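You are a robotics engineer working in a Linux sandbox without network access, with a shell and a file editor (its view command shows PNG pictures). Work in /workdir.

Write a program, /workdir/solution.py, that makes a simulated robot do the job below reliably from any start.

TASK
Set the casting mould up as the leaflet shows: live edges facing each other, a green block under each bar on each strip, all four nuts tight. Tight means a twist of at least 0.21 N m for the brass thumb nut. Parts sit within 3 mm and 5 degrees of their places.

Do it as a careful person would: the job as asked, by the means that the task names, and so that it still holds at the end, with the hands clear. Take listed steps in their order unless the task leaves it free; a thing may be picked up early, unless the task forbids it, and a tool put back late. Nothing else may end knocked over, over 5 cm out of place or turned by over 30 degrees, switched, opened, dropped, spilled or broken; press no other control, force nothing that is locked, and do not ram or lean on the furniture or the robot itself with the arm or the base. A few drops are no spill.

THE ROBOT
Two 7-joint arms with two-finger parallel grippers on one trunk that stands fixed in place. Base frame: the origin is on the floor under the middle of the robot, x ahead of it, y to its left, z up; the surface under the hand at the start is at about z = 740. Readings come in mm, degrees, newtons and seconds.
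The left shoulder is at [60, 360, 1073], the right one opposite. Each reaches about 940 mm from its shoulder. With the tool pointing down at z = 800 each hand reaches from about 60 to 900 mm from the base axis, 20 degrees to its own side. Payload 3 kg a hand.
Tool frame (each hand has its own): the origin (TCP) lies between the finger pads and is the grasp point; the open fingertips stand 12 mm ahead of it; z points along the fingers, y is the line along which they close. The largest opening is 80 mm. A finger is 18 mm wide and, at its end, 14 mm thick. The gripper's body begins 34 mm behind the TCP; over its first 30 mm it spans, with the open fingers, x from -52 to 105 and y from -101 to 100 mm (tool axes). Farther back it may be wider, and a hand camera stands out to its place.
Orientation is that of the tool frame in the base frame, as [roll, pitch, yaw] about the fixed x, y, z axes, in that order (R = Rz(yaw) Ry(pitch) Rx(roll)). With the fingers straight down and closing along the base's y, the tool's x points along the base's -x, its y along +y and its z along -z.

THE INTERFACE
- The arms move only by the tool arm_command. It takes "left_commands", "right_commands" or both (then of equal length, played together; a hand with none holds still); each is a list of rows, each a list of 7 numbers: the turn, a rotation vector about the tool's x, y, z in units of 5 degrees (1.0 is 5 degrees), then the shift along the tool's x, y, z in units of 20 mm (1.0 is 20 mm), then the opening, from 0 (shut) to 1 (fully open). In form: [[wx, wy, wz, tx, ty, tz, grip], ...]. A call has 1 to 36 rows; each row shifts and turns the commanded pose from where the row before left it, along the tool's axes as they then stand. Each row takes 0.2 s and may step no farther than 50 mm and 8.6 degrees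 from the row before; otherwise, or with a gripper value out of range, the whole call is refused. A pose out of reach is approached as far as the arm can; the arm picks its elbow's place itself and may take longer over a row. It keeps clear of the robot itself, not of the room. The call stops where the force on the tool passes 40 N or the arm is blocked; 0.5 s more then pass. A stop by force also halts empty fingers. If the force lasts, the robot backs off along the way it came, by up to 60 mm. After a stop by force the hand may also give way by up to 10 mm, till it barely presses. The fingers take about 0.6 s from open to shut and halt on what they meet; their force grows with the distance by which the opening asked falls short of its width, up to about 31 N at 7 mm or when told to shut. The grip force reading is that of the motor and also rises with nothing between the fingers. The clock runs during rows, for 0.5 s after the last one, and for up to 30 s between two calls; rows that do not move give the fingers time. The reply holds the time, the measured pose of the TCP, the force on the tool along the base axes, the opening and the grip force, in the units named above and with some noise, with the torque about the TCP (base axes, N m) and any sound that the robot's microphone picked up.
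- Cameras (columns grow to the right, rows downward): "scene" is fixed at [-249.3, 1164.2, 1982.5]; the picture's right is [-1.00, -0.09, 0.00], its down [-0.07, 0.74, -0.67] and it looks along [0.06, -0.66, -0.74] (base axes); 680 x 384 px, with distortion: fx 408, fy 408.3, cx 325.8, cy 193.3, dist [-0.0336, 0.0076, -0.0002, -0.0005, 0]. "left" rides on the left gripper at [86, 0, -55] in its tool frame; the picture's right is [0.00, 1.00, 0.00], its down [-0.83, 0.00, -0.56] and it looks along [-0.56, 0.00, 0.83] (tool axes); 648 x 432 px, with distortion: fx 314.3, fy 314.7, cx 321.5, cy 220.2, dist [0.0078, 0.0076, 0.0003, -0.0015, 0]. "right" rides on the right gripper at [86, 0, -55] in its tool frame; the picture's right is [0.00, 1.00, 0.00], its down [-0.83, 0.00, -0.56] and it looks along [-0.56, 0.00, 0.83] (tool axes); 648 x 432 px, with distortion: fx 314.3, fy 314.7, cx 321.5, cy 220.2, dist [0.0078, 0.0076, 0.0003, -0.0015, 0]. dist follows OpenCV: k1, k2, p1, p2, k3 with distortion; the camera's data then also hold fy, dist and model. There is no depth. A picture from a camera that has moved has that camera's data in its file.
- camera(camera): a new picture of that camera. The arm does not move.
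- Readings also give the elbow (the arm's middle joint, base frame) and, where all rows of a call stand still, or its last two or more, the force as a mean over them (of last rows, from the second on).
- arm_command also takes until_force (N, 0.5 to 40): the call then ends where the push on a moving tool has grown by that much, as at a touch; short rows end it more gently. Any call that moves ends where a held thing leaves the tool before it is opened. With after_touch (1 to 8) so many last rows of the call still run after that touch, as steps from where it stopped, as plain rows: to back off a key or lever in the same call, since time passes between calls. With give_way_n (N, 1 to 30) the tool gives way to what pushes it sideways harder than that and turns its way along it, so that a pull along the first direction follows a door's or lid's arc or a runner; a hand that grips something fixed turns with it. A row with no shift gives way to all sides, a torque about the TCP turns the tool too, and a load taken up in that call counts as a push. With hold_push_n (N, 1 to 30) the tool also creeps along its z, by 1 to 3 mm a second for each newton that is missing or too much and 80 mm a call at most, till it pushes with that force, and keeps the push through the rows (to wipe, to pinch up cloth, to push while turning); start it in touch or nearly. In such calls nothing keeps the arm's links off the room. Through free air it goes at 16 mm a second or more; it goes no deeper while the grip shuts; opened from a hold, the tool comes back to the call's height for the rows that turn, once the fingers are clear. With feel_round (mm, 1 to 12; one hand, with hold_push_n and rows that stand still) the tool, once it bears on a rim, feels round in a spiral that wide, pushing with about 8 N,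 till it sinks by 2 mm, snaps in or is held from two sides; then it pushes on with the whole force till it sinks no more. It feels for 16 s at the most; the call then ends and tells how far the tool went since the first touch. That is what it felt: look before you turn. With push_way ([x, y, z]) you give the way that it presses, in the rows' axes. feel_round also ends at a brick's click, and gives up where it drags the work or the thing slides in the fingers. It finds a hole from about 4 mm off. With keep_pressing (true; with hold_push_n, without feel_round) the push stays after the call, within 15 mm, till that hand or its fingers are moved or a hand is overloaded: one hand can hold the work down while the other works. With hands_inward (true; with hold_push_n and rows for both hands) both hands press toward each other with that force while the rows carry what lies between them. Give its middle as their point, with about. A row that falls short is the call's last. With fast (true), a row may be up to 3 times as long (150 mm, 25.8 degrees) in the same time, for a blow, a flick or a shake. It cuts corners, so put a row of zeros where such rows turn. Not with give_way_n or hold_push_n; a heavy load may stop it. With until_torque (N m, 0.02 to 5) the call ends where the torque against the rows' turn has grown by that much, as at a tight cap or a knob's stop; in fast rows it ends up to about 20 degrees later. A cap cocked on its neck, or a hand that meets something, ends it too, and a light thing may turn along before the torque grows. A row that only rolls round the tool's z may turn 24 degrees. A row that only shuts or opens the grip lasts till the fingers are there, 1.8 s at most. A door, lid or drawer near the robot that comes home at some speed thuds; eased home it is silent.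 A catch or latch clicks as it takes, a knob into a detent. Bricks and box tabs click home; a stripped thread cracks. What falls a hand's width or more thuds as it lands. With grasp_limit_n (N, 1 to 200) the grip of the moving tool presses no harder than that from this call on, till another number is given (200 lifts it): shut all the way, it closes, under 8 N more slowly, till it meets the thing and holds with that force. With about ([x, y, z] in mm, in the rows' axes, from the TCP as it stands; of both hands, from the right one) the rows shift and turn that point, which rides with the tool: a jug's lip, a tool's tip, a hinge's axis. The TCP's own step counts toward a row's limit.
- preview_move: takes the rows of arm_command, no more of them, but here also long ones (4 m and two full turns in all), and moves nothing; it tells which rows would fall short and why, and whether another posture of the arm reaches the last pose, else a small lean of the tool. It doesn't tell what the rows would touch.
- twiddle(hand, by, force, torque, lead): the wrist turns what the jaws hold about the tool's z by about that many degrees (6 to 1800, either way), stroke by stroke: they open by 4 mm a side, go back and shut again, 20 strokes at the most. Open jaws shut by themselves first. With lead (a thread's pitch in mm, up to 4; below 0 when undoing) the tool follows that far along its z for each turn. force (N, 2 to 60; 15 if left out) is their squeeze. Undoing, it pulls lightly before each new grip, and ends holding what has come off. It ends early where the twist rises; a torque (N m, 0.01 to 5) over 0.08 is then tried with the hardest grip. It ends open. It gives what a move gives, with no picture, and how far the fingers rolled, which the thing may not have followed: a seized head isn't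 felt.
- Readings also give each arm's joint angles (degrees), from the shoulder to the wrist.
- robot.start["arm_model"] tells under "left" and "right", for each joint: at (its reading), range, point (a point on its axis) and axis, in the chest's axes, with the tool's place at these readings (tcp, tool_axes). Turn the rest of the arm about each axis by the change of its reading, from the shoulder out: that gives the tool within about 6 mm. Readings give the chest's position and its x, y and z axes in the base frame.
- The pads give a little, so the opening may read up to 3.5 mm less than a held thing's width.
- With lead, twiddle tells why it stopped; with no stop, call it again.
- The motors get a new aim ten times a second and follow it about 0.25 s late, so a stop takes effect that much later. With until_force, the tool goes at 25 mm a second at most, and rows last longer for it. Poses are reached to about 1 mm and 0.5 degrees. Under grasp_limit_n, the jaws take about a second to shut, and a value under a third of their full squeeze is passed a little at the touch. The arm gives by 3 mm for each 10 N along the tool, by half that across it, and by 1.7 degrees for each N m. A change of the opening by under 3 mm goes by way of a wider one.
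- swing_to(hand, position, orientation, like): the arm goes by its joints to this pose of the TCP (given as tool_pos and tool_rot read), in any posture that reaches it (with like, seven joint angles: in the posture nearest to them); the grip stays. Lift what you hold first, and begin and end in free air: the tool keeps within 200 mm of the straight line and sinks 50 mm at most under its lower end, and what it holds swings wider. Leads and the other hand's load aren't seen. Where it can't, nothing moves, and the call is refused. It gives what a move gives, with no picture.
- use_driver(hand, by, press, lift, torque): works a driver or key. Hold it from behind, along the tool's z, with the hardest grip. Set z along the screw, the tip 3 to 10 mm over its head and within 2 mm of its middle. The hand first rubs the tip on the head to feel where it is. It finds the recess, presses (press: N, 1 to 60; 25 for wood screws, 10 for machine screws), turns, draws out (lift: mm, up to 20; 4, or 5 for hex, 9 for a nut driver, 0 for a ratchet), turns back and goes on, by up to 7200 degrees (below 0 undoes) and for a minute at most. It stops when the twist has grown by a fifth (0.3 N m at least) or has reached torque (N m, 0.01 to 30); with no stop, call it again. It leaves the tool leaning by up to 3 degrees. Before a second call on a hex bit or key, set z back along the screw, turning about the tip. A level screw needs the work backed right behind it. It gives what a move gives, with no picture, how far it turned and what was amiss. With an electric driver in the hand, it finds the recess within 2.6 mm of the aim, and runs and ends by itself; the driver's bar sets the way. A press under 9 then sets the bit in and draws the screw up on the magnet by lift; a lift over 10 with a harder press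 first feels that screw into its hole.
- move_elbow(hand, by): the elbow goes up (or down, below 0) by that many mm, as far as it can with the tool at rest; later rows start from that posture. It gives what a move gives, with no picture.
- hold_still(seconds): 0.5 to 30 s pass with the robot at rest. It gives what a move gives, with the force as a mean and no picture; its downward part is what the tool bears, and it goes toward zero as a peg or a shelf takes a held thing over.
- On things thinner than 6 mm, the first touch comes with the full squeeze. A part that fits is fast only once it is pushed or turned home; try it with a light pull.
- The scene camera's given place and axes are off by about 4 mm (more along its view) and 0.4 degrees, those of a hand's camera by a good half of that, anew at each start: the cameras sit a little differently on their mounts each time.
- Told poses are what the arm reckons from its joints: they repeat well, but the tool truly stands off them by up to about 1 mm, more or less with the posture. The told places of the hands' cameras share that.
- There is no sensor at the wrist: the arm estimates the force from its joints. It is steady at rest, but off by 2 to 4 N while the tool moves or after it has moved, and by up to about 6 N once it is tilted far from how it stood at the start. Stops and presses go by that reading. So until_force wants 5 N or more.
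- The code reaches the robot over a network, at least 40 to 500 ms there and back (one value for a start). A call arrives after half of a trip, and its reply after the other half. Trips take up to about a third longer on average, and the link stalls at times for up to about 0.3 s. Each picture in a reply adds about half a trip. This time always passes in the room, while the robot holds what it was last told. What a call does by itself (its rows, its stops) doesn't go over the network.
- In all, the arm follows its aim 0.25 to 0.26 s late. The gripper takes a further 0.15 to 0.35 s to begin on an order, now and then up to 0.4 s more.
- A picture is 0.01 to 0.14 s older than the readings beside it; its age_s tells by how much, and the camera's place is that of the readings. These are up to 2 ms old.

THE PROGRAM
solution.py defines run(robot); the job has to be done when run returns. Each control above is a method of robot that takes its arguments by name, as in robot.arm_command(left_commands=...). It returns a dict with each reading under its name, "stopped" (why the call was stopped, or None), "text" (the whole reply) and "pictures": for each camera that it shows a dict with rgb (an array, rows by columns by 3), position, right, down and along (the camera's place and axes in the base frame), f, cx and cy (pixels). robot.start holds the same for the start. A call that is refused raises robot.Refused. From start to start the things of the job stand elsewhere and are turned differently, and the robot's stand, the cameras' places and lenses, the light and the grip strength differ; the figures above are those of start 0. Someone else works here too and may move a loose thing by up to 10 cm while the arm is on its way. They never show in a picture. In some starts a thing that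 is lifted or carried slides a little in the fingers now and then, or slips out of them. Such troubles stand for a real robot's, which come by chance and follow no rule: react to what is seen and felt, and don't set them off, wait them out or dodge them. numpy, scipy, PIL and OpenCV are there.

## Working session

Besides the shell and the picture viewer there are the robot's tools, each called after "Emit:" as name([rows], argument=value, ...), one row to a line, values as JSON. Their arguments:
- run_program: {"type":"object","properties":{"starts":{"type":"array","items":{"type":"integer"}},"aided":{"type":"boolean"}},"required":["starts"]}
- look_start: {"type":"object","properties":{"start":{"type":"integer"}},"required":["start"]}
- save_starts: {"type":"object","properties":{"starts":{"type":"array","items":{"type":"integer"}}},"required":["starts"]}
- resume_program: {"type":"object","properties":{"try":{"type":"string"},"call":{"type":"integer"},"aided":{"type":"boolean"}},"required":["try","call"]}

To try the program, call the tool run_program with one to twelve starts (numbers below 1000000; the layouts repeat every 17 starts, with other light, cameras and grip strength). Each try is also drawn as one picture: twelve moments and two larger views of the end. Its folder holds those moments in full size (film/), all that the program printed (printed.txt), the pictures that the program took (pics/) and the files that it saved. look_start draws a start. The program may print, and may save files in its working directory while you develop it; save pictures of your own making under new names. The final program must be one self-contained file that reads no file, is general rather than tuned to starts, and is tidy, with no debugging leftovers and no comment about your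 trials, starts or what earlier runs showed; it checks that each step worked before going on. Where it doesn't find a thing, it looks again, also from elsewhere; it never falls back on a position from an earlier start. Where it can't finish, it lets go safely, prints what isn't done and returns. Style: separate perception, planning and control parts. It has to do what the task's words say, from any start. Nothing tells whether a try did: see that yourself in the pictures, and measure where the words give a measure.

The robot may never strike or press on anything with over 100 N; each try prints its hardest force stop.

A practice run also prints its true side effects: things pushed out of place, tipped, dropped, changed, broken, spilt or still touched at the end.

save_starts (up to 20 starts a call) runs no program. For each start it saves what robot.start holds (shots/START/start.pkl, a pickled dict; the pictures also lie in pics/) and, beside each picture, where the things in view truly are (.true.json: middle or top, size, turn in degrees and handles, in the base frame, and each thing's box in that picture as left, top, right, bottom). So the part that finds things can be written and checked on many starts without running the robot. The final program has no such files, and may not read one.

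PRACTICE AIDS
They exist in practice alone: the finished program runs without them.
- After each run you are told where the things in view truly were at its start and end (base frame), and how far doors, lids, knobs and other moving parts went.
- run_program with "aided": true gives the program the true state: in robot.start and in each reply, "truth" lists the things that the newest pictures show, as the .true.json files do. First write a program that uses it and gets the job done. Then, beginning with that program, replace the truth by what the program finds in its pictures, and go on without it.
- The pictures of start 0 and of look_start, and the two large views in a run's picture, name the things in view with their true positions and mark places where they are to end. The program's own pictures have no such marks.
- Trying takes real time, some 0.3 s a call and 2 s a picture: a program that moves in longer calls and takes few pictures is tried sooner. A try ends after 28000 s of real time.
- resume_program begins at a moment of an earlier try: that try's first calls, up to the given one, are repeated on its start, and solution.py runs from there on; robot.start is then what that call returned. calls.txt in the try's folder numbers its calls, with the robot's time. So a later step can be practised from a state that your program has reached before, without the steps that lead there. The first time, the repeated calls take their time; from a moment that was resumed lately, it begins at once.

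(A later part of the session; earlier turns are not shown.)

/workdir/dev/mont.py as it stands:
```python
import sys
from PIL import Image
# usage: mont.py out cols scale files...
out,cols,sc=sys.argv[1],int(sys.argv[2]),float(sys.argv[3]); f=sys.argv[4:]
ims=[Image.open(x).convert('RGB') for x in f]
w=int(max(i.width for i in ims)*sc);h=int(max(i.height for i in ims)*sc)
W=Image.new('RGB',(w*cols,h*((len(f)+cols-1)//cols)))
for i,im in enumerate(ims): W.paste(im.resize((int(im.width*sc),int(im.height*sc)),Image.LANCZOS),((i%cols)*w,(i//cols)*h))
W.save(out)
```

Emit:
run_program(starts=[3,4,6,8,13,15], aided=true)

```text
start 3: the program ran to its end; ended at 39 s after 28 calls; force stops 0; side effects: none; picture: runs/008_start3/film.png
truly, at the start (base frame, mm): mould base middle [528.0, 27.0, 787.0], turned -89.0 degrees; long mould wall middle [500.0, 245.0, 770.0], turned -180.0 degrees; short mould wall middle [356.0, 107.0, 761.0], turned 165.0 degrees; red live-edge strip middle [540.0, -178.0, 761.0], turned -180.0 degrees; hold-down bar middle [540.0, -317.0, 755.0], turned -180.0 degrees; long mould wall middle [500.0, 305.0, 770.0], turned 0.0 degrees; short mould wall middle [317.0, 381.0, 761.0], turned -87.0 degrees; yellow live-edge strip middle [532.0, -264.0, 761.0], turned -3.0 degrees; hold-down bar middle [540.0, -375.0, 755.0], turned -180.0 degrees; pressure block middle [341.0, 35.0, 751.0], turned -86.0 degrees; pressure block middle [396.0, -118.0, 751.0], turned -89.0 degrees; pressure block middle [355.0, -242.0, 760.0], turned -160.0 degrees; pressure block middle [334.0, -14.0, 751.0], turned -82.0 degrees; brass thumb nut middle [381.0, 463.0, 752.0], turned -119.0 degrees; brass thumb nut middle [709.0, 434.0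, 747.0], turned -128.0 degrees; brass thumb nut middle [587.0, 411.0, 756.0], turned -143.0 degrees
truly, at the end (base frame, mm): mould base middle [528.0, 27.0, 787.0], turned -89.0 degrees; long mould wall middle [500.0, 245.0, 770.0], turned -180.0 degrees; short mould wall middle [356.0, 107.0, 761.0], turned 165.0 degrees; red live-edge strip middle [540.0, -178.0, 761.0], turned -180.0 degrees; hold-down bar middle [540.0, -317.0, 755.0], turned -180.0 degrees; long mould wall middle [500.0, 305.0, 770.0], turned 0.0 degrees; short mould wall middle [317.0, 381.0, 761.0], turned -87.0 degrees; yellow live-edge strip middle [532.0, -264.0, 761.0], turned -3.0 degrees; hold-down bar middle [540.0, -375.0, 755.0], turned -180.0 degrees; pressure block middle [341.0, 35.0, 751.0], turned -86.0 degrees; pressure block middle [396.0, -118.0, 751.0], turned -89.0 degrees; pressure block middle [355.0, -242.0, 760.0], turned -160.0 degrees; pressure block middle [334.0, -14.0, 751.0], turned -82.0 degrees; brass thumb nut middle [709.0, 434.0, 747.0], turned -128.0 degrees; wall parts board middle [500.0, 335.0, 748.0], turned -90.0 degrees; timber parts board middle [500.0, -275.0, 744.0], turned -90.0 degrees

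start 4: the program ran to its end; ended at 43 s after 28 calls; force stops 0; side effects: none; picture: runs/008_start4/film.png
truly, at the start (base frame, mm): mould base middle [826.0, 1.0, 787.0], turned -90.0 degrees; long mould wall middle [893.0, 215.0, 770.0], turned 179.0 degrees; short mould wall middle [725.0, 315.0, 770.0], turned -180.0 degrees; red live-edge strip middle [664.0, -58.0, 752.0], turned -76.0 degrees; hold-down bar middle [840.0, -366.0, 755.0], turned -180.0 degrees; long mould wall middle [800.0, 255.0, 770.0], turned 0.0 degrees; short mould wall middle [702.0, 434.0, 761.0], turned 8.0 degrees; yellow live-edge strip middle [840.0, -298.0, 761.0], turned -180.0 degrees; hold-down bar middle [840.0, -424.0, 755.0], turned -180.0 degrees; pressure block middle [674.0, -187.0, 755.0], turned 127.0 degrees; pressure block middle [824.0, -235.0, 760.0], turned 117.0 degrees; pressure block middle [753.0, -234.0, 760.0], turned -85.0 degrees; pressure block middle [618.0, -449.0, 751.0], turned 21.0 degrees; brass thumb nut middle [666.0, 137.0, 747.0], turned -131.0 degrees; brass thumb nut middle [723.0, 368.0, 756.0], turned -87.0 degrees; brass thumb nut middle [843.0, 292.0, 756.0], turned 74.0 degrees
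truly, at the end (base frame, mm): mould base middle [826.0, 1.0, 787.0], turned -90.0 degrees; long mould wall middle [893.0, 215.0, 770.0], turned 179.0 degrees; red live-edge strip middle [664.0, -58.0, 752.0], turned -76.0 degrees; hold-down bar middle [840.0, -366.0, 755.0], turned -180.0 degrees; long mould wall middle [800.0, 255.0, 770.0], turned 0.0 degrees; yellow live-edge strip middle [840.0, -298.0, 761.0], turned -180.0 degrees; hold-down bar middle [840.0, -424.0, 755.0], turned -180.0 degrees; pressure block middle [674.0, -187.0, 755.0], turned 127.0 degrees; pressure block middle [824.0, -235.0, 760.0], turned 117.0 degrees; pressure block middle [753.0, -234.0, 760.0], turned -85.0 degrees; pressure block middle [618.0, -449.0, 751.0], turned 21.0 degrees; brass thumb nut middle [666.0, 137.0, 747.0], turned -131.0 degrees

start 6: the program ran to its end; ended at 44 s after 28 calls; force stops 0; side effects: none; picture: runs/008_start6/film.png
truly, at the start (base frame, mm): mould base middle [436.0, 73.0, 787.0], turned 158.0 degrees; long mould wall middle [450.0, 295.0, 770.0], turned 180.0 degrees; short mould wall middle [536.0, 532.0, 767.0], turned -86.0 degrees; red live-edge strip middle [477.0, -137.0, 761.0], turned -5.0 degrees; hold-down bar middle [490.0, -267.0, 755.0], turned -180.0 degrees; long mould wall middle [450.0, 355.0, 770.0], turned 0.0 degrees; yellow live-edge strip middle [514.0, -219.0, 761.0], turned -2.0 degrees; hold-down bar middle [506.0, -312.0, 755.0], turned -5.0 degrees; pressure block middle [315.0, -206.0, 760.0], turned -37.0 degrees; pressure block middle [281.0, -265.0, 751.0], turned 94.0 degrees; pressure block middle [369.0, -264.0, 760.0], turned 142.0 degrees; pressure block middle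 [335.0, -160.0, 760.0], turned -72.0 degrees; brass thumb nut middle [624.0, 459.0, 747.0], turned 124.0 degrees; brass thumb nut middle [406.0, 256.0, 751.0], turned -85.0 degrees; wall parts board middle [450.0, 385.0, 748.0], turned -90.0 degrees; pink polishing cloth middle [697.0, -252.0, 765.0], its own corners [[726.0, -351.0, 747.0], [639.0, -310.0, 747.0], [641.0, -159.0, 751.0], [721.0, -192.0, 745.0]], 30% lying open
truly, at the end (base frame, mm): mould base middle [436.0, 73.0, 787.0], turned 158.0 degrees; long mould wall middle [450.0, 295.0, 770.0], turned 180.0 degrees; short mould wall middle [536.0, 532.0, 767.0], turned -86.0 degrees; red live-edge strip middle [477.0, -137.0, 761.0], turned -5.0 degrees; hold-down bar middle [490.0, -267.0, 755.0], turned -180.0 degrees; long mould wall middle [450.0, 355.0, 770.0], turned 0.0 degrees; yellow live-edge strip middle [514.0, -219.0, 761.0], turned -2.0 degrees; hold-down bar middle [506.0, -312.0, 755.0], turned -5.0 degrees; pressure block middle [315.0, -206.0, 760.0], turned -37.0 degrees; pressure block middle [281.0, -265.0, 751.0], turned 94.0 degrees; pressure block middle [369.0, -264.0, 760.0], turned 142.0 degrees; pressure block middle [335.0, -160.0, 760.0], turned -72.0 degrees; brass thumb nut middle [269.0, 388.0, 747.0], turned 117.0 degrees; brass thumb nut middle [406.0, 256.0, 751.0], turned -85.0 degrees; wall parts board middle [450.0, 385.0, 748.0], turned -90.0 degrees; timber parts board middle [450.0, -225.0, 744.0], turned -90.0 degrees

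start 8: the program ran to its end; ended at 51 s after 28 calls; force stops 0; side effects: none; picture: runs/008_start8/film.png
truly, at the start (base frame, mm): mould base middle [519.0, 34.0, 787.0], turned 95.0 degrees; long mould wall middle [550.0, 245.0, 770.0], turned -180.0 degrees; short mould wall middle [596.0, 450.0, 770.0], turned 52.0 degrees; red live-edge strip middle [590.0, -178.0, 761.0], turned -180.0 degrees; hold-down bar middle [590.0, -317.0, 755.0], turned -180.0 degrees; long mould wall middle [550.0, 305.0, 770.0], turned 0.0 degrees; short mould wall middle [625.0, 365.0, 770.0], turned -180.0 degrees; yellow live-edge strip middle [590.0, -248.0, 761.0], turned -180.0 degrees; hold-down bar middle [534.0, -364.0, 755.0], turned -5.0 degrees; pressure block middle [377.0, -71.0, 751.0], turned -14.0 degrees; pressure block middle [381.0, -215.0, 752.0], turned 88.0 degrees; pressure block middle [346.0, -308.0, 751.0], turned 20.0 degrees; pressure block middle [384.0, -354.0, 751.0], turned -33.0 degrees; brass thumb nut middle [723.0, 416.0, 747.0], turned 46.0 degrees; wall parts board middle [550.0, 335.0, 748.0], turned -90.0 degrees; timber parts board middle [550.0, -275.0, 744.0], turned -90.0 degrees
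truly, at the end (base frame, mm): mould base middle [519.0, 34.0, 787.0], turned 95.0 degrees; long mould wall middle [550.0, 245.0, 770.0], turned -180.0 degrees; short mould wall middle [596.0, 450.0, 770.0], turned 52.0 degrees; red live-edge strip middle [590.0, -178.0, 761.0], turned -180.0 degrees; hold-down bar middle [590.0, -317.0, 755.0], turned -180.0 degrees; long mould wall middle [550.0, 305.0, 770.0], turned 0.0 degrees; short mould wall middle [625.0, 365.0, 770.0], turned -180.0 degrees; yellow live-edge strip middle [590.0, -248.0, 761.0], turned -180.0 degrees; hold-down bar middle [534.0, -364.0, 755.0], turned -5.0 degrees; pressure block middle [377.0, -71.0, 751.0], turned -14.0 degrees; pressure block middle [381.0, -215.0, 752.0], turned 88.0 degrees; pressure block middle [346.0, -308.0, 751.0], turned 20.0 degrees; pressure block middle [384.0, -354.0, 751.0], turned -33.0 degrees; wall parts board middle [550.0, 335.0, 748.0], turned -90.0 degrees; timber parts board middle [550.0, -275.0, 744.0], turned -90.0 degrees

start 13: the program ran to its end; ended at 41 s after 28 calls; force stops 0; side effects: none; picture: runs/008_start13/film.png
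truly, at the start (base frame, mm): mould base middle [494.0, 39.0, 787.0], turned -83.0 degrees; long mould wall middle [500.0, 245.0, 770.0], turned -180.0 degrees; short mould wall middle [536.0, 487.0, 766.0], turned -128.0 degrees; red live-edge strip middle [542.0, -181.0, 761.0], turned 180.0 degrees; hold-down bar middle [542.0, -320.0, 755.0], turned 180.0 degrees; long mould wall middle [367.0, 448.0, 770.0], turned 103.0 degrees; short mould wall middle [788.0, 418.0, 761.0], turned -116.0 degrees; yellow live-edge strip middle [542.0, -251.0, 761.0], turned 180.0 degrees; hold-down bar middle [542.0, -378.0, 755.0], turned 180.0 degrees; pressure block middle [327.0, -167.0, 752.0], turned 94.0 degrees; pressure block middle [332.0, -30.0, 751.0], turned -147.0 degrees; pressure block middle [327.0, -211.0, 751.0], turned 98.0 degrees; brass thumb nut middle [448.0, 542.0, 747.0], turned -83.0 degrees; brass thumb nut middle [454.0, 317.0, 757.0], turned -35.0 degrees; brass thumb nut middle [661.0, 221.0, 750.0], turned 90.0 degrees; brass thumb nut middle [730.0, 313.0, 747.0], turned -35.0 degrees
truly, at the end (base frame, mm): mould base middle [494.0, 39.0, 787.0], turned -83.0 degrees; long mould wall middle [500.0, 245.0, 770.0], turned -180.0 degrees; short mould wall middle [536.0, 487.0, 766.0], turned -128.0 degrees; red live-edge strip middle [542.0, -181.0, 761.0], turned 180.0 degrees; hold-down bar middle [542.0, -320.0, 755.0], turned 180.0 degrees; long mould wall middle [367.0, 448.0, 770.0], turned 103.0 degrees; short mould wall middle [788.0, 418.0, 761.0], turned -116.0 degrees; yellow live-edge strip middle [542.0, -251.0, 761.0], turned 180.0 degrees; hold-down bar middle [542.0, -378.0, 755.0], turned 180.0 degrees; pressure block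 middle [325.0, -290.0, 751.0], turned -105.0 degrees; pressure block middle [327.0, -167.0, 752.0], turned 94.0 degrees; pressure block middle [332.0, -30.0, 751.0], turned -147.0 degrees; pressure block middle [327.0, -211.0, 751.0], turned 98.0 degrees; brass thumb nut middle [448.0, 542.0, 747.0], turned -83.0 degrees; brass thumb nut middle [454.0, 317.0, 757.0], turned -35.0 degrees; brass thumb nut middle [730.0, 313.0, 747.0], turned -35.0 degrees

start 15: the program ran to its end; ended at 41 s after 28 calls; force stops 0; side effects: none; picture: runs/008_start15/film.png
truly, at the start (base frame, mm): mould base middle [582.0, -76.0, 787.0], turned -93.0 degrees; long mould wall middle [498.0, 391.0, 761.0], turned 3.0 degrees; short mould wall middle [415.0, 57.0, 761.0], turned -82.0 degrees; red live-edge strip middle [590.0, -278.0, 761.0], turned -180.0 degrees; hold-down bar middle [590.0, -417.0, 755.0], turned -180.0 degrees; long mould wall middle [550.0, 205.0, 770.0], turned 0.0 degrees; short mould wall middle [696.0, 326.0, 770.0], turned -17.0 degrees; yellow live-edge strip middle [590.0, -348.0, 761.0], turned -180.0 degrees; hold-down bar middle [590.0, -475.0, 755.0], turned -180.0 degrees; pressure block middle [369.0, -257.0, 751.0], turned -158.0 degrees; pressure block middle [454.0, -446.0, 760.0], turned -99.0 degrees; pressure block middle [437.0, -208.0, 751.0], turned 173.0 degrees; pressure block middle [366.0, -325.0, 751.0], turned -174.0 degrees; brass thumb nut middle [692.0, 101.0, 753.0], turned -7.0 degrees; brass thumb nut middle [509.0, 136.0, 757.0], turned 15.0 degrees; brass thumb nut middle [408.0, 173.0, 759.0], turned -12.0 degrees
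truly, at the end (base frame, mm): mould base middle [582.0, -76.0, 787.0], turned -93.0 degrees; long mould wall middle [498.0, 391.0, 761.0], turned 3.0 degrees; short mould wall middle [415.0, 57.0, 761.0], turned -82.0 degrees; red live-edge strip middle [590.0, -278.0, 761.0], turned -180.0 degrees; hold-down bar middle [590.0, -417.0, 755.0], turned -180.0 degrees; long mould wall middle [550.0, 205.0, 770.0], turned 0.0 degrees; short mould wall middle [696.0, 326.0, 770.0], turned -17.0 degrees; yellow live-edge strip middle [590.0, -348.0, 761.0], turned -180.0 degrees; hold-down bar middle [590.0, -475.0, 755.0], turned -180.0 degrees; pressure block middle [369.0, -257.0, 751.0], turned -158.0 degrees; pressure block middle [454.0, -446.0, 760.0], turned -99.0 degrees; pressure block middle [437.0, -208.0, 751.0], turned 173.0 degrees; pressure block middle [366.0, -325.0, 751.0], turned -174.0 degrees; brass thumb nut middle [692.0, 101.0, 753.0], turned -7.0 degrees; brass thumb nut middle [509.0, 136.0, 757.0], turned 15.0 degrees; brass thumb nut middle [408.0, 173.0, 759.0], turned -12.0 degrees
```

```bash
ls -ld --time-style=full-iso /workdir/runs/*/printed.txt /workdir/runs/*/solution.py| tail -12 | cut -c30-
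```

```text
 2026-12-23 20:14:51.861274741 +0000 /workdir/runs/008_start13/printed.txt
 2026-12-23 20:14:51.334811396 +0000 /workdir/runs/008_start13/solution.py
 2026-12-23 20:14:49.509038206 +0000 /workdir/runs/008_start15/printed.txt
 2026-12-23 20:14:48.987969959 +0000 /workdir/runs/008_start15/solution.py
 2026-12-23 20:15:27.352892078 +0000 /workdir/runs/008_start3/printed.txt
 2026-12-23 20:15:26.855658067 +0000 /workdir/runs/008_start3/solution.py
 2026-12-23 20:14:49.302146668 +0000 /workdir/runs/008_start4/printed.txt
 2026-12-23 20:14:48.804105195 +0000 /workdir/runs/008_start4/solution.py
 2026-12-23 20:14:52.907915031 +0000 /workdir/runs/008_start6/printed.txt
 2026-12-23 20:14:52.342152798 +0000 /workdir/runs/008_start6/solution.py
 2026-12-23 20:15:28.581521078 +0000 /workdir/runs/008_start8/printed.txt
 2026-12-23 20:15:28.045655960 +0000 /workdir/runs/008_start8/solution.py
```

Emit:
run_program(starts=[1,2,5,7,9,10,11,12,14,16], aided=true)

```text
start 1: the program ran to its end; ended at 42 s after 28 calls; force stops 0; side effects: none; picture: runs/009_start1/film.png
truly, at the start (base frame, mm): mould base middle [532.0, -27.0, 787.0], turned -90.0 degrees; long mould wall middle [500.0, 195.0, 770.0], turned -180.0 degrees; short mould wall middle [425.0, 315.0, 770.0], turned -180.0 degrees; red live-edge strip middle [493.0, -248.0, 761.0], turned 174.0 degrees; hold-down bar middle [525.0, -354.0, 755.0], turned -13.0 degrees; long mould wall middle [519.0, 377.0, 770.0], turned 93.0 degrees; short mould wall middle [316.0, 358.0, 761.0], turned -77.0 degrees; yellow live-edge strip middle [329.0, -355.0, 752.0], turned -90.0 degrees; hold-down bar middle [540.0, -425.0, 755.0], turned -180.0 degrees; pressure block middle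 [393.0, -360.0, 760.0], turned 153.0 degrees; pressure block middle [340.0, -108.0, 751.0], turned 161.0 degrees; pressure block middle [393.0, -147.0, 751.0], turned -178.0 degrees; pressure block middle [358.0, 6.0, 751.0], turned 153.0 degrees; brass thumb nut middle [321.0, 227.0, 747.0], turned 146.0 degrees; brass thumb nut middle [632.0, 442.0, 747.0], turned -95.0 degrees; brass thumb nut middle [706.0, 277.0, 747.0], turned -45.0 degrees
truly, at the end (base frame, mm): mould base middle [532.0, -27.0, 787.0], turned -90.0 degrees; long mould wall middle [500.0, 195.0, 770.0], turned -180.0 degrees; short mould wall middle [425.0, 315.0, 770.0], turned -180.0 degrees; red live-edge strip middle [493.0, -248.0, 761.0], turned 174.0 degrees; hold-down bar middle [525.0, -354.0, 755.0], turned -13.0 degrees; long mould wall middle [519.0, 377.0, 770.0], turned 93.0 degrees; short mould wall middle [316.0, 358.0, 761.0], turned -77.0 degrees; yellow live-edge strip middle [329.0, -355.0, 752.0], turned -90.0 degrees; hold-down bar middle [540.0, -425.0, 755.0], turned -180.0 degrees; pressure block middle [393.0, -360.0, 760.0], turned 153.0 degrees; pressure block middle [340.0, -108.0, 751.0], turned 161.0 degrees; pressure block middle [393.0, -147.0, 751.0], turned -178.0 degrees; pressure block middle [358.0, 6.0, 751.0], turned 153.0 degrees; brass thumb nut middle [321.0, 227.0, 747.0], turned 146.0 degrees; brass thumb nut middle [632.0, 442.0, 747.0], turned -95.0 degrees; brass thumb nut middle [706.0, 277.0, 747.0], turned -45.0 degrees

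start 2: the program ran to its end; ended at 41 s after 28 calls; force stops 0; side effects: none; picture: runs/009_start2/film.png
truly, at the start (base frame, mm): mould base middle [635.0, -6.0, 787.0], turned -92.0 degrees; long mould wall middle [600.0, 195.0, 770.0], turned -180.0 degrees; short mould wall middle [481.0, 423.0, 768.0], turned 107.0 degrees; red live-edge strip middle [617.0, -221.0, 761.0], turned -3.0 degrees; hold-down bar middle [639.0, -350.0, 755.0], turned -180.0 degrees; long mould wall middle [600.0, 255.0, 770.0], turned 0.0 degrees; short mould wall middle [604.0, 360.0, 770.0], turned 126.0 degrees; yellow live-edge strip middle [639.0, -282.0, 761.0], turned -180.0 degrees; hold-down bar middle [639.0, -408.0, 755.0], turned -180.0 degrees; pressure block middle [458.0, 13.0, 751.0], turned -125.0 degrees; pressure block middle [413.0, -445.0, 751.0], turned 125.0 degrees; brass thumb nut middle [543.0, 500.0, 747.0], turned 175.0 degrees; brass thumb nut middle [426.0, 177.0, 747.0], turned -69.0 degrees; brass thumb nut middle [426.0, 302.0, 747.0], turned -93.0 degrees; brass thumb nut middle [398.0, 367.0, 747.0], turned 52.0 degrees; timber parts board middle [599.0, -309.0, 744.0], turned -90.0 degrees
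truly, at the end (base frame, mm): mould base middle [635.0, -6.0, 787.0], turned -92.0 degrees; long mould wall middle [600.0, 195.0, 770.0], turned -180.0 degrees; short mould wall middle [481.0, 423.0, 768.0], turned 107.0 degrees; red live-edge strip middle [617.0, -221.0, 761.0], turned -3.0 degrees; hold-down bar middle [639.0, -350.0, 755.0], turned -180.0 degrees; long mould wall middle [600.0, 255.0, 770.0], turned 0.0 degrees; short mould wall middle [604.0, 360.0, 770.0], turned 126.0 degrees; yellow live-edge strip middle [639.0, -282.0, 761.0], turned -180.0 degrees; hold-down bar middle [639.0, -408.0, 755.0], turned -180.0 degrees; pressure block middle [415.0, 109.0, 751.0], turned 114.0 degrees; pressure block middle [458.0, 13.0, 751.0], turned -125.0 degrees; pressure block middle [413.0, -445.0, 751.0], turned 125.0 degrees; pressure block middle [468.0, -294.0, 760.0], turned 91.0 degrees; brass thumb nut middle [543.0, 500.0, 747.0], turned 175.0 degrees; brass thumb nut middle [426.0, 177.0, 747.0], turned -69.0 degrees; brass thumb nut middle [426.0, 302.0, 747.0], turned -93.0 degrees

start 5: the program ran to its end; ended at 51 s after 28 calls; force stops 0; side effects: none; picture: runs/009_start5/film.png
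truly, at the start (base frame, mm): mould base middle [573.0, 130.0, 787.0], turned 107.0 degrees; long mould wall middle [550.0, 345.0, 770.0], turned -180.0 degrees; short mould wall middle [736.0, 502.0, 766.0], turned 10.0 degrees; red live-edge strip middle [590.0, -78.0, 761.0], turned -180.0 degrees; hold-down bar middle [590.0, -217.0, 755.0], turned -180.0 degrees; long mould wall middle [550.0, 405.0, 770.0], turned 0.0 degrees; short mould wall middle [611.0, 624.0, 761.0], turned -162.0 degrees; yellow live-edge strip middle [590.0, -148.0, 761.0], turned -180.0 degrees; hold-down bar middle [590.0, -275.0, 755.0], turned -180.0 degrees; pressure block middle [346.0, -251.0, 751.0], turned -55.0 degrees; pressure block middle [432.0, -108.0, 760.0], turned -99.0 degrees; pressure block middle [433.0, -186.0, 760.0], turned -142.0 degrees; pressure block middle [362.0, -154.0, 751.0], turned -169.0 degrees; brass thumb nut middle [480.0, 590.0, 747.0], turned -72.0 degrees; brass thumb nut middle [389.0, 471.0, 749.0], turned 135.0 degrees; brass thumb nut middle [564.0, 471.0, 756.0], turned 135.0 degrees
truly, at the end (base frame, mm): mould base middle [573.0, 130.0, 787.0], turned 107.0 degrees; long mould wall middle [550.0, 345.0, 770.0], turned -180.0 degrees; short mould wall middle [736.0, 502.0, 766.0], turned 10.0 degrees; red live-edge strip middle [590.0, -78.0, 761.0], turned -180.0 degrees; hold-down bar middle [590.0, -217.0, 755.0], turned -180.0 degrees; long mould wall middle [550.0, 405.0, 770.0], turned 0.0 degrees; short mould wall middle [611.0, 624.0, 761.0], turned -162.0 degrees; yellow live-edge strip middle [590.0, -148.0, 761.0], turned -180.0 degrees; hold-down bar middle [590.0, -275.0, 755.0], turned -180.0 degrees; pressure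 block middle [346.0, -251.0, 751.0], turned -55.0 degrees; pressure block middle [432.0, -108.0, 760.0], turned -99.0 degrees; pressure block middle [433.0, -186.0, 760.0], turned -142.0 degrees; pressure block middle [362.0, -154.0, 751.0], turned -169.0 degrees; brass thumb nut middle [480.0, 590.0, 747.0], turned -72.0 degrees; brass thumb nut middle [389.0, 471.0, 749.0], turned 135.0 degrees; brass thumb nut middle [682.0, 443.0, 756.0], turned -1.0 degrees

start 7: the program ran to its end; ended at 42 s after 28 calls; force stops 0; side effects: none; picture: runs/009_start7/film.png
truly, at the start (base frame, mm): mould base middle [530.0, 80.0, 787.0], turned 167.0 degrees; long mould wall middle [550.0, 295.0, 770.0], turned 180.0 degrees; short mould wall middle [526.0, 424.0, 770.0], turned -53.0 degrees; red live-edge strip middle [478.0, -108.0, 761.0], turned 10.0 degrees; hold-down bar middle [590.0, -267.0, 755.0], turned -180.0 degrees; long mould wall middle [550.0, 355.0, 770.0], turned 0.0 degrees; short mould wall middle [776.0, 469.0, 761.0], turned -29.0 degrees; yellow live-edge strip middle [590.0, -198.0, 761.0], turned -180.0 degrees; hold-down bar middle [590.0, -325.0, 755.0], turned -180.0 degrees; pressure block middle [621.0, -76.0, 751.0], turned 115.0 degrees; pressure block middle [635.0, -126.0, 760.0], turned 126.0 degrees; brass thumb nut middle [467.0, 503.0, 756.0], turned -17.0 degrees; brass thumb nut middle [428.0, 591.0, 747.0], turned -78.0 degrees; brass thumb nut middle [587.0, 529.0, 747.0], turned 47.0 degrees; brass thumb nut middle [620.0, 238.0, 747.0], turned 25.0 degrees; timber parts board middle [550.0, -225.0, 744.0], turned -90.0 degrees
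truly, at the end (base frame, mm): mould base middle [530.0, 80.0, 787.0], turned 167.0 degrees; long mould wall middle [550.0, 295.0, 770.0], turned 180.0 degrees; short mould wall middle [526.0, 424.0, 770.0], turned -53.0 degrees; red live-edge strip middle [478.0, -108.0, 761.0], turned 10.0 degrees; hold-down bar middle [590.0, -267.0, 755.0], turned -180.0 degrees; long mould wall middle [550.0, 355.0, 770.0], turned 0.0 degrees; short mould wall middle [776.0, 469.0, 761.0], turned -29.0 degrees; yellow live-edge strip middle [590.0, -198.0, 761.0], turned -180.0 degrees; hold-down bar middle [590.0, -325.0, 755.0], turned -180.0 degrees; pressure block middle [621.0, -76.0, 751.0], turned 115.0 degrees; pressure block middle [447.0, -244.0, 760.0], turned 102.0 degrees; pressure block middle [365.0, -197.0, 751.0], turned 0.0 degrees; pressure block middle [635.0, -126.0, 760.0], turned 126.0 degrees; brass thumb nut middle [467.0, 503.0, 756.0], turned -17.0 degrees; brass thumb nut middle [428.0, 591.0, 747.0], turned -78.0 degrees; brass thumb nut middle [587.0, 529.0, 747.0], turned 47.0 degrees

start 9: the program ran to its end; ended at 44 s after 28 calls; force stops 0; side effects: none; picture: runs/009_start9/film.png
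truly, at the start (base frame, mm): mould base middle [553.0, 175.0, 787.0], turned -92.0 degrees; long mould wall middle [550.0, 395.0, 770.0], turned -180.0 degrees; short mould wall middle [618.0, 663.0, 761.0], turned -107.0 degrees; red live-edge strip middle [590.0, -28.0, 761.0], turned -180.0 degrees; hold-down bar middle [590.0, -167.0, 755.0], turned -180.0 degrees; long mould wall middle [550.0, 455.0, 770.0], turned 0.0 degrees; short mould wall middle [692.0, 495.0, 770.0], turned 4.0 degrees; yellow live-edge strip middle [590.0, -98.0, 761.0], turned -180.0 degrees; hold-down bar middle [590.0, -225.0, 755.0], turned -180.0 degrees; pressure block middle [410.0, -120.0, 760.0], turned 129.0 degrees; pressure block middle [405.0, 76.0, 751.0], turned -103.0 degrees; pressure block middle [381.0, -184.0, 751.0], turned 140.0 degrees; pressure block middle [355.0, 52.0, 751.0], turned 94.0 degrees; brass thumb nut middle [519.0, 677.0, 747.0], turned -141.0 degrees; brass thumb nut middle [394.0, 357.0, 749.0], turned 1.0 degrees; brass thumb nut middle [652.0, 554.0, 756.0], turned 158.0 degrees
truly, at the end (base frame, mm): mould base middle [553.0, 175.0, 787.0], turned -92.0 degrees; long mould wall middle [550.0, 395.0, 770.0], turned -180.0 degrees; short mould wall middle [618.0, 663.0, 761.0], turned -107.0 degrees; red live-edge strip middle [590.0, -28.0, 761.0], turned -180.0 degrees; hold-down bar middle [590.0, -167.0, 755.0], turned -180.0 degrees; long mould wall middle [550.0, 455.0, 770.0], turned 0.0 degrees; short mould wall middle [692.0, 495.0, 770.0], turned 4.0 degrees; yellow live-edge strip middle [590.0, -98.0, 761.0], turned -180.0 degrees; hold-down bar middle [590.0, -225.0, 755.0], turned -180.0 degrees; pressure block middle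 [410.0, -120.0, 760.0], turned 129.0 degrees; pressure block middle [405.0, 76.0, 751.0], turned -103.0 degrees; pressure block middle [381.0, -184.0, 751.0], turned 140.0 degrees; pressure block middle [355.0, 52.0, 751.0], turned 94.0 degrees; brass thumb nut middle [519.0, 677.0, 747.0], turned -141.0 degrees; brass thumb nut middle [394.0, 357.0, 749.0], turned 1.0 degrees; brass thumb nut middle [652.0, 554.0, 756.0], turned 158.0 degrees

start 10: the program ran to its end; ended at 40 s after 28 calls; force stops 0; side effects: none; picture: runs/009_start10/film.png
truly, at the start (base frame, mm): mould base middle [484.0, 194.0, 787.0], turned -92.0 degrees; long mould wall middle [273.0, 428.0, 761.0], turned -89.0 degrees; short mould wall middle [572.0, 567.0, 770.0], turned 120.0 degrees; red live-edge strip middle [490.0, -28.0, 761.0], turned -180.0 degrees; hold-down bar middle [490.0, -167.0, 755.0], turned -180.0 degrees; long mould wall middle [450.0, 455.0, 770.0], turned 0.0 degrees; short mould wall middle [391.0, 661.0, 761.0], turned -97.0 degrees; yellow live-edge strip middle [490.0, -98.0, 761.0], turned -180.0 degrees; hold-down bar middle [490.0, -225.0, 755.0], turned -180.0 degrees; pressure block middle [352.0, 76.0, 751.0], turned -180.0 degrees; brass thumb nut middle [452.0, 573.0, 756.0], turned 146.0 degrees; brass thumb nut middle [302.0, 229.0, 747.0], turned -108.0 degrees; brass thumb nut middle [669.0, 541.0, 747.0], turned -74.0 degrees; brass thumb nut middle [442.0, 731.0, 747.0], turned 91.0 degrees; pink polishing cloth middle [697.0, -152.0, 765.0], its own corners [[726.0, -251.0, 747.0], [639.0, -210.0, 747.0], [641.0, -59.0, 751.0], [721.0, -92.0, 745.0]], 30% lying open; laundry basket middle [740.0, -155.0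, 790.0], turned -90.0 degrees
truly, at the end (base frame, mm): mould base middle [484.0, 194.0, 787.0], turned -92.0 degrees; long mould wall middle [273.0, 428.0, 761.0], turned -89.0 degrees; short mould wall middle [572.0, 567.0, 770.0], turned 120.0 degrees; red live-edge strip middle [490.0, -28.0, 761.0], turned -180.0 degrees; hold-down bar middle [490.0, -167.0, 755.0], turned -180.0 degrees; long mould wall middle [450.0, 455.0, 770.0], turned 0.0 degrees; short mould wall middle [391.0, 661.0, 761.0], turned -97.0 degrees; yellow live-edge strip middle [490.0, -98.0, 761.0], turned -180.0 degrees; hold-down bar middle [490.0, -225.0, 755.0], turned -180.0 degrees; pressure block middle [352.0, 76.0, 751.0], turned -180.0 degrees; pressure block middle [260.0, 113.0, 751.0], turned -114.0 degrees; pressure block middle [343.0, -37.0, 760.0], turned 28.0 degrees; brass thumb nut middle [452.0, 573.0, 756.0], turned 146.0 degrees; brass thumb nut middle [302.0, 229.0, 747.0], turned -108.0 degrees; brass thumb nut middle [669.0, 541.0, 747.0], turned -74.0 degrees; brass thumb nut middle [442.0, 731.0, 747.0], turned 91.0 degrees

start 11: the program ran to its end; ended at 50 s after 28 calls; force stops 0; side effects: none; picture: runs/009_start11/film.png
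truly, at the start (base frame, mm): mould base middle [458.0, 99.0, 787.0], turned -91.0 degrees; long mould wall middle [301.0, 134.0, 761.0], turned 76.0 degrees; short mould wall middle [277.0, 434.0, 761.0], turned 92.0 degrees; red live-edge strip middle [490.0, -128.0, 761.0], turned -180.0 degrees; hold-down bar middle [490.0, -267.0, 755.0], turned -180.0 degrees; long mould wall middle [602.0, 105.0, 761.0], turned 90.0 degrees; short mould wall middle [592.0, 429.0, 770.0], turned 159.0 degrees; yellow live-edge strip middle [490.0, -198.0, 761.0], turned -180.0 degrees; hold-down bar middle [490.0, -325.0, 755.0], turned -180.0 degrees; pressure block middle [340.0, -321.0, 760.0], turned -179.0 degrees; pressure block middle [265.0, -251.0, 751.0], turned 61.0 degrees; pressure block middle [341.0, -154.0, 760.0], turned 99.0 degrees; pressure block middle [281.0, -195.0, 751.0], turned 26.0 degrees; brass thumb nut middle [462.0, 352.0, 756.0], turned 106.0 degrees; brass thumb nut middle [407.0, 528.0, 747.0], turned -22.0 degrees; brass thumb nut middle [483.0, 439.0, 756.0], turned 64.0 degrees
truly, at the end (base frame, mm): mould base middle [458.0, 99.0, 787.0], turned -91.0 degrees; long mould wall middle [301.0, 134.0, 761.0], turned 76.0 degrees; short mould wall middle [277.0, 434.0, 761.0], turned 92.0 degrees; red live-edge strip middle [490.0, -128.0, 761.0], turned -180.0 degrees; hold-down bar middle [490.0, -267.0, 755.0], turned -180.0 degrees; long mould wall middle [602.0, 105.0, 761.0], turned 90.0 degrees; short mould wall middle [592.0, 429.0, 770.0], turned 159.0 degrees; yellow live-edge strip middle [490.0, -198.0, 761.0], turned -180.0 degrees; hold-down bar middle [490.0, -325.0, 755.0], turned -180.0 degrees; pressure block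 middle [340.0, -321.0, 760.0], turned -179.0 degrees; pressure block middle [265.0, -251.0, 751.0], turned 61.0 degrees; pressure block middle [341.0, -154.0, 760.0], turned 99.0 degrees; pressure block middle [281.0, -195.0, 751.0], turned 26.0 degrees; brass thumb nut middle [462.0, 352.0, 756.0], turned 106.0 degrees; brass thumb nut middle [407.0, 528.0, 747.0], turned -22.0 degrees; brass thumb nut middle [458.0, 303.0, 756.0], turned 4.0 degrees

start 12: the program ran to its end; ended at 39 s after 28 calls; force stops 0; side effects: none; picture: runs/009_start12/film.png
truly, at the start (base frame, mm): mould base middle [472.0, 28.0, 787.0], turned -90.0 degrees; long mould wall middle [450.0, 245.0, 770.0], turned -180.0 degrees; short mould wall middle [274.0, 206.0, 761.0], turned -105.0 degrees; red live-edge strip middle [490.0, -178.0, 761.0], turned -180.0 degrees; hold-down bar middle [490.0, -317.0, 755.0], turned -180.0 degrees; long mould wall middle [434.0, 414.0, 770.0], turned 90.0 degrees; short mould wall middle [637.0, 428.0, 766.0], turned 6.0 degrees; yellow live-edge strip middle [467.0, -257.0, 761.0], turned -173.0 degrees; hold-down bar middle [490.0, -375.0, 755.0], turned -180.0 degrees; pressure block middle [334.0, -154.0, 760.0], turned 44.0 degrees; pressure block middle [303.0, -28.0, 751.0], turned 52.0 degrees; pressure block middle [281.0, -302.0, 751.0], turned 163.0 degrees; pressure block middle [359.0, -388.0, 760.0], turned -175.0 degrees; brass thumb nut middle [345.0, 363.0, 757.0], turned -39.0 degrees; brass thumb nut middle [297.0, 54.0, 747.0], turned 29.0 degrees; brass thumb nut middle [589.0, 493.0, 747.0], turned -66.0 degrees
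truly, at the end (base frame, mm): mould base middle [472.0, 28.0, 787.0], turned -90.0 degrees; long mould wall middle [450.0, 245.0, 770.0], turned -180.0 degrees; short mould wall middle [274.0, 206.0, 761.0], turned -105.0 degrees; red live-edge strip middle [490.0, -178.0, 761.0], turned -180.0 degrees; hold-down bar middle [490.0, -317.0, 755.0], turned -180.0 degrees; long mould wall middle [434.0, 414.0, 770.0], turned 90.0 degrees; short mould wall middle [637.0, 428.0, 766.0], turned 6.0 degrees; yellow live-edge strip middle [467.0, -257.0, 761.0], turned -173.0 degrees; hold-down bar middle [490.0, -375.0, 755.0], turned -180.0 degrees; pressure block middle [334.0, -154.0, 760.0], turned 44.0 degrees; pressure block middle [303.0, -28.0, 751.0], turned 52.0 degrees; pressure block middle [359.0, -388.0, 760.0], turned -175.0 degrees; brass thumb nut middle [345.0, 363.0, 757.0], turned -39.0 degrees; brass thumb nut middle [297.0, 54.0, 747.0], turned 29.0 degrees; brass thumb nut middle [589.0, 493.0, 747.0], turned -66.0 degrees; brass thumb nut middle [387.0, 500.0, 747.0], turned 114.0 degrees

start 14: the program ran to its end; ended at 46 s after 28 calls; force stops 0; side effects: none; picture: runs/009_start14/film.png
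truly, at the start (base frame, mm): mould base middle [588.0, 19.0, 787.0], turned -90.0 degrees; long mould wall middle [550.0, 245.0, 770.0], turned -180.0 degrees; short mould wall middle [533.0, 359.0, 770.0], turned 20.0 degrees; red live-edge strip middle [590.0, -178.0, 761.0], turned -180.0 degrees; hold-down bar middle [534.0, -297.0, 755.0], turned -4.0 degrees; long mould wall middle [550.0, 305.0, 770.0], turned 0.0 degrees; short mould wall middle [755.0, 271.0, 761.0], turned -171.0 degrees; yellow live-edge strip middle [590.0, -248.0, 761.0], turned -180.0 degrees; hold-down bar middle [590.0, -375.0, 755.0], turned -180.0 degrees; pressure block middle [410.0, -158.0, 760.0], turned 110.0 degrees; pressure block middle [359.0, -84.0, 751.0], turned -82.0 degrees; pressure block middle [368.0, -284.0, 751.0], turned 46.0 degrees; brass thumb nut middle [381.0, 441.0, 747.0], turned 155.0 degrees; brass thumb nut middle [689.0, 377.0, 756.0], turned 98.0 degrees; brass thumb nut middle [433.0, 71.0, 747.0], turned -85.0 degrees; brass thumb nut middle [647.0, 206.0, 749.0], turned -67.0 degrees
truly, at the end (base frame, mm): mould base middle [588.0, 19.0, 787.0], turned -90.0 degrees; long mould wall middle [550.0, 245.0, 770.0], turned -180.0 degrees; short mould wall middle [533.0, 359.0, 770.0], turned 20.0 degrees; red live-edge strip middle [590.0, -178.0, 761.0], turned -180.0 degrees; hold-down bar middle [534.0, -297.0, 755.0], turned -4.0 degrees; long mould wall middle [550.0, 305.0, 770.0], turned 0.0 degrees; short mould wall middle [755.0, 271.0, 761.0], turned -171.0 degrees; yellow live-edge strip middle [590.0, -248.0, 761.0], turned -180.0 degrees; hold-down bar middle [590.0, -375.0, 755.0], turned -180.0 degrees; pressure block middle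 [410.0, -158.0, 760.0], turned 110.0 degrees; pressure block middle [359.0, -84.0, 751.0], turned -82.0 degrees; pressure block middle [368.0, -284.0, 751.0], turned 46.0 degrees; pressure block middle [373.0, -369.0, 752.0], turned 90.0 degrees; brass thumb nut middle [381.0, 441.0, 747.0], turned 155.0 degrees; brass thumb nut middle [689.0, 377.0, 756.0], turned 98.0 degrees; brass thumb nut middle [433.0, 71.0, 747.0], turned -85.0 degrees

start 16: the program ran to its end; ended at 41 s after 28 calls; force stops 0; side effects: none; picture: runs/009_start16/film.png
truly, at the start (base frame, mm): mould base middle [594.0, 81.0, 787.0], turned -93.0 degrees; long mould wall middle [550.0, 295.0, 770.0], turned 180.0 degrees; short mould wall middle [510.0, 460.0, 770.0], turned -159.0 degrees; red live-edge strip middle [590.0, -128.0, 761.0], turned -180.0 degrees; hold-down bar middle [590.0, -267.0, 755.0], turned -180.0 degrees; long mould wall middle [550.0, 355.0, 770.0], turned 0.0 degrees; short mould wall middle [625.0, 415.0, 770.0], turned 180.0 degrees; yellow live-edge strip middle [590.0, -198.0, 761.0], turned -180.0 degrees; hold-down bar middle [590.0, -325.0, 755.0], turned -180.0 degrees; pressure block middle [372.0, 168.0, 751.0], turned 106.0 degrees; pressure block middle [382.0, -325.0, 751.0], turned -59.0 degrees; pressure block middle [408.0, -21.0, 751.0], turned -173.0 degrees; pressure block middle [381.0, -157.0, 751.0], turned 145.0 degrees; brass thumb nut middle [364.0, 372.0, 747.0], turned -92.0 degrees; brass thumb nut middle [365.0, 439.0, 747.0], turned 89.0 degrees; brass thumb nut middle [681.0, 462.0, 756.0], turned 17.0 degrees
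truly, at the end (base frame, mm): mould base middle [594.0, 81.0, 787.0], turned -93.0 degrees; long mould wall middle [550.0, 295.0, 770.0], turned 180.0 degrees; short mould wall middle [510.0, 460.0, 770.0], turned -159.0 degrees; red live-edge strip middle [590.0, -128.0, 761.0], turned -180.0 degrees; hold-down bar middle [590.0, -267.0, 755.0], turned -180.0 degrees; long mould wall middle [550.0, 355.0, 770.0], turned 0.0 degrees; short mould wall middle [625.0, 415.0, 770.0], turned 180.0 degrees; yellow live-edge strip middle [590.0, -198.0, 761.0], turned -180.0 degrees; hold-down bar middle [590.0, -325.0, 755.0], turned -180.0 degrees; pressure block middle [372.0, 168.0, 751.0], turned 106.0 degrees; pressure block middle [382.0, -325.0, 751.0], turned -59.0 degrees; pressure block middle [408.0, -21.0, 751.0], turned -173.0 degrees; pressure block middle [381.0, -157.0, 751.0], turned 145.0 degrees; brass thumb nut middle [364.0, 372.0, 747.0], turned -92.0 degrees; brass thumb nut middle [365.0, 439.0, 747.0], turned 89.0 degrees; brass thumb nut middle [752.0, 350.0, 747.0], turned -4.0 degrees
```

```bash
cd /workdir; ls runs/008_start15/pics/*.png | xargs -n1 basename | tr '\n' ' '; python3 dev/mont.py /tmp/m0.png 4 0.62 $(ls runs/008_start15/pics/*.png | tail -14 | head -12)
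```

```text
000_left.png 000_right.png 000_scene.png 002_left.png 003_right.png 005_left.png 006_right.png 009_left.png 010_right.png 012_left.png 013_right.png 017_left.png 020_left.png 022_left.png 027_right.png 030_right.png 032_right.png 
```

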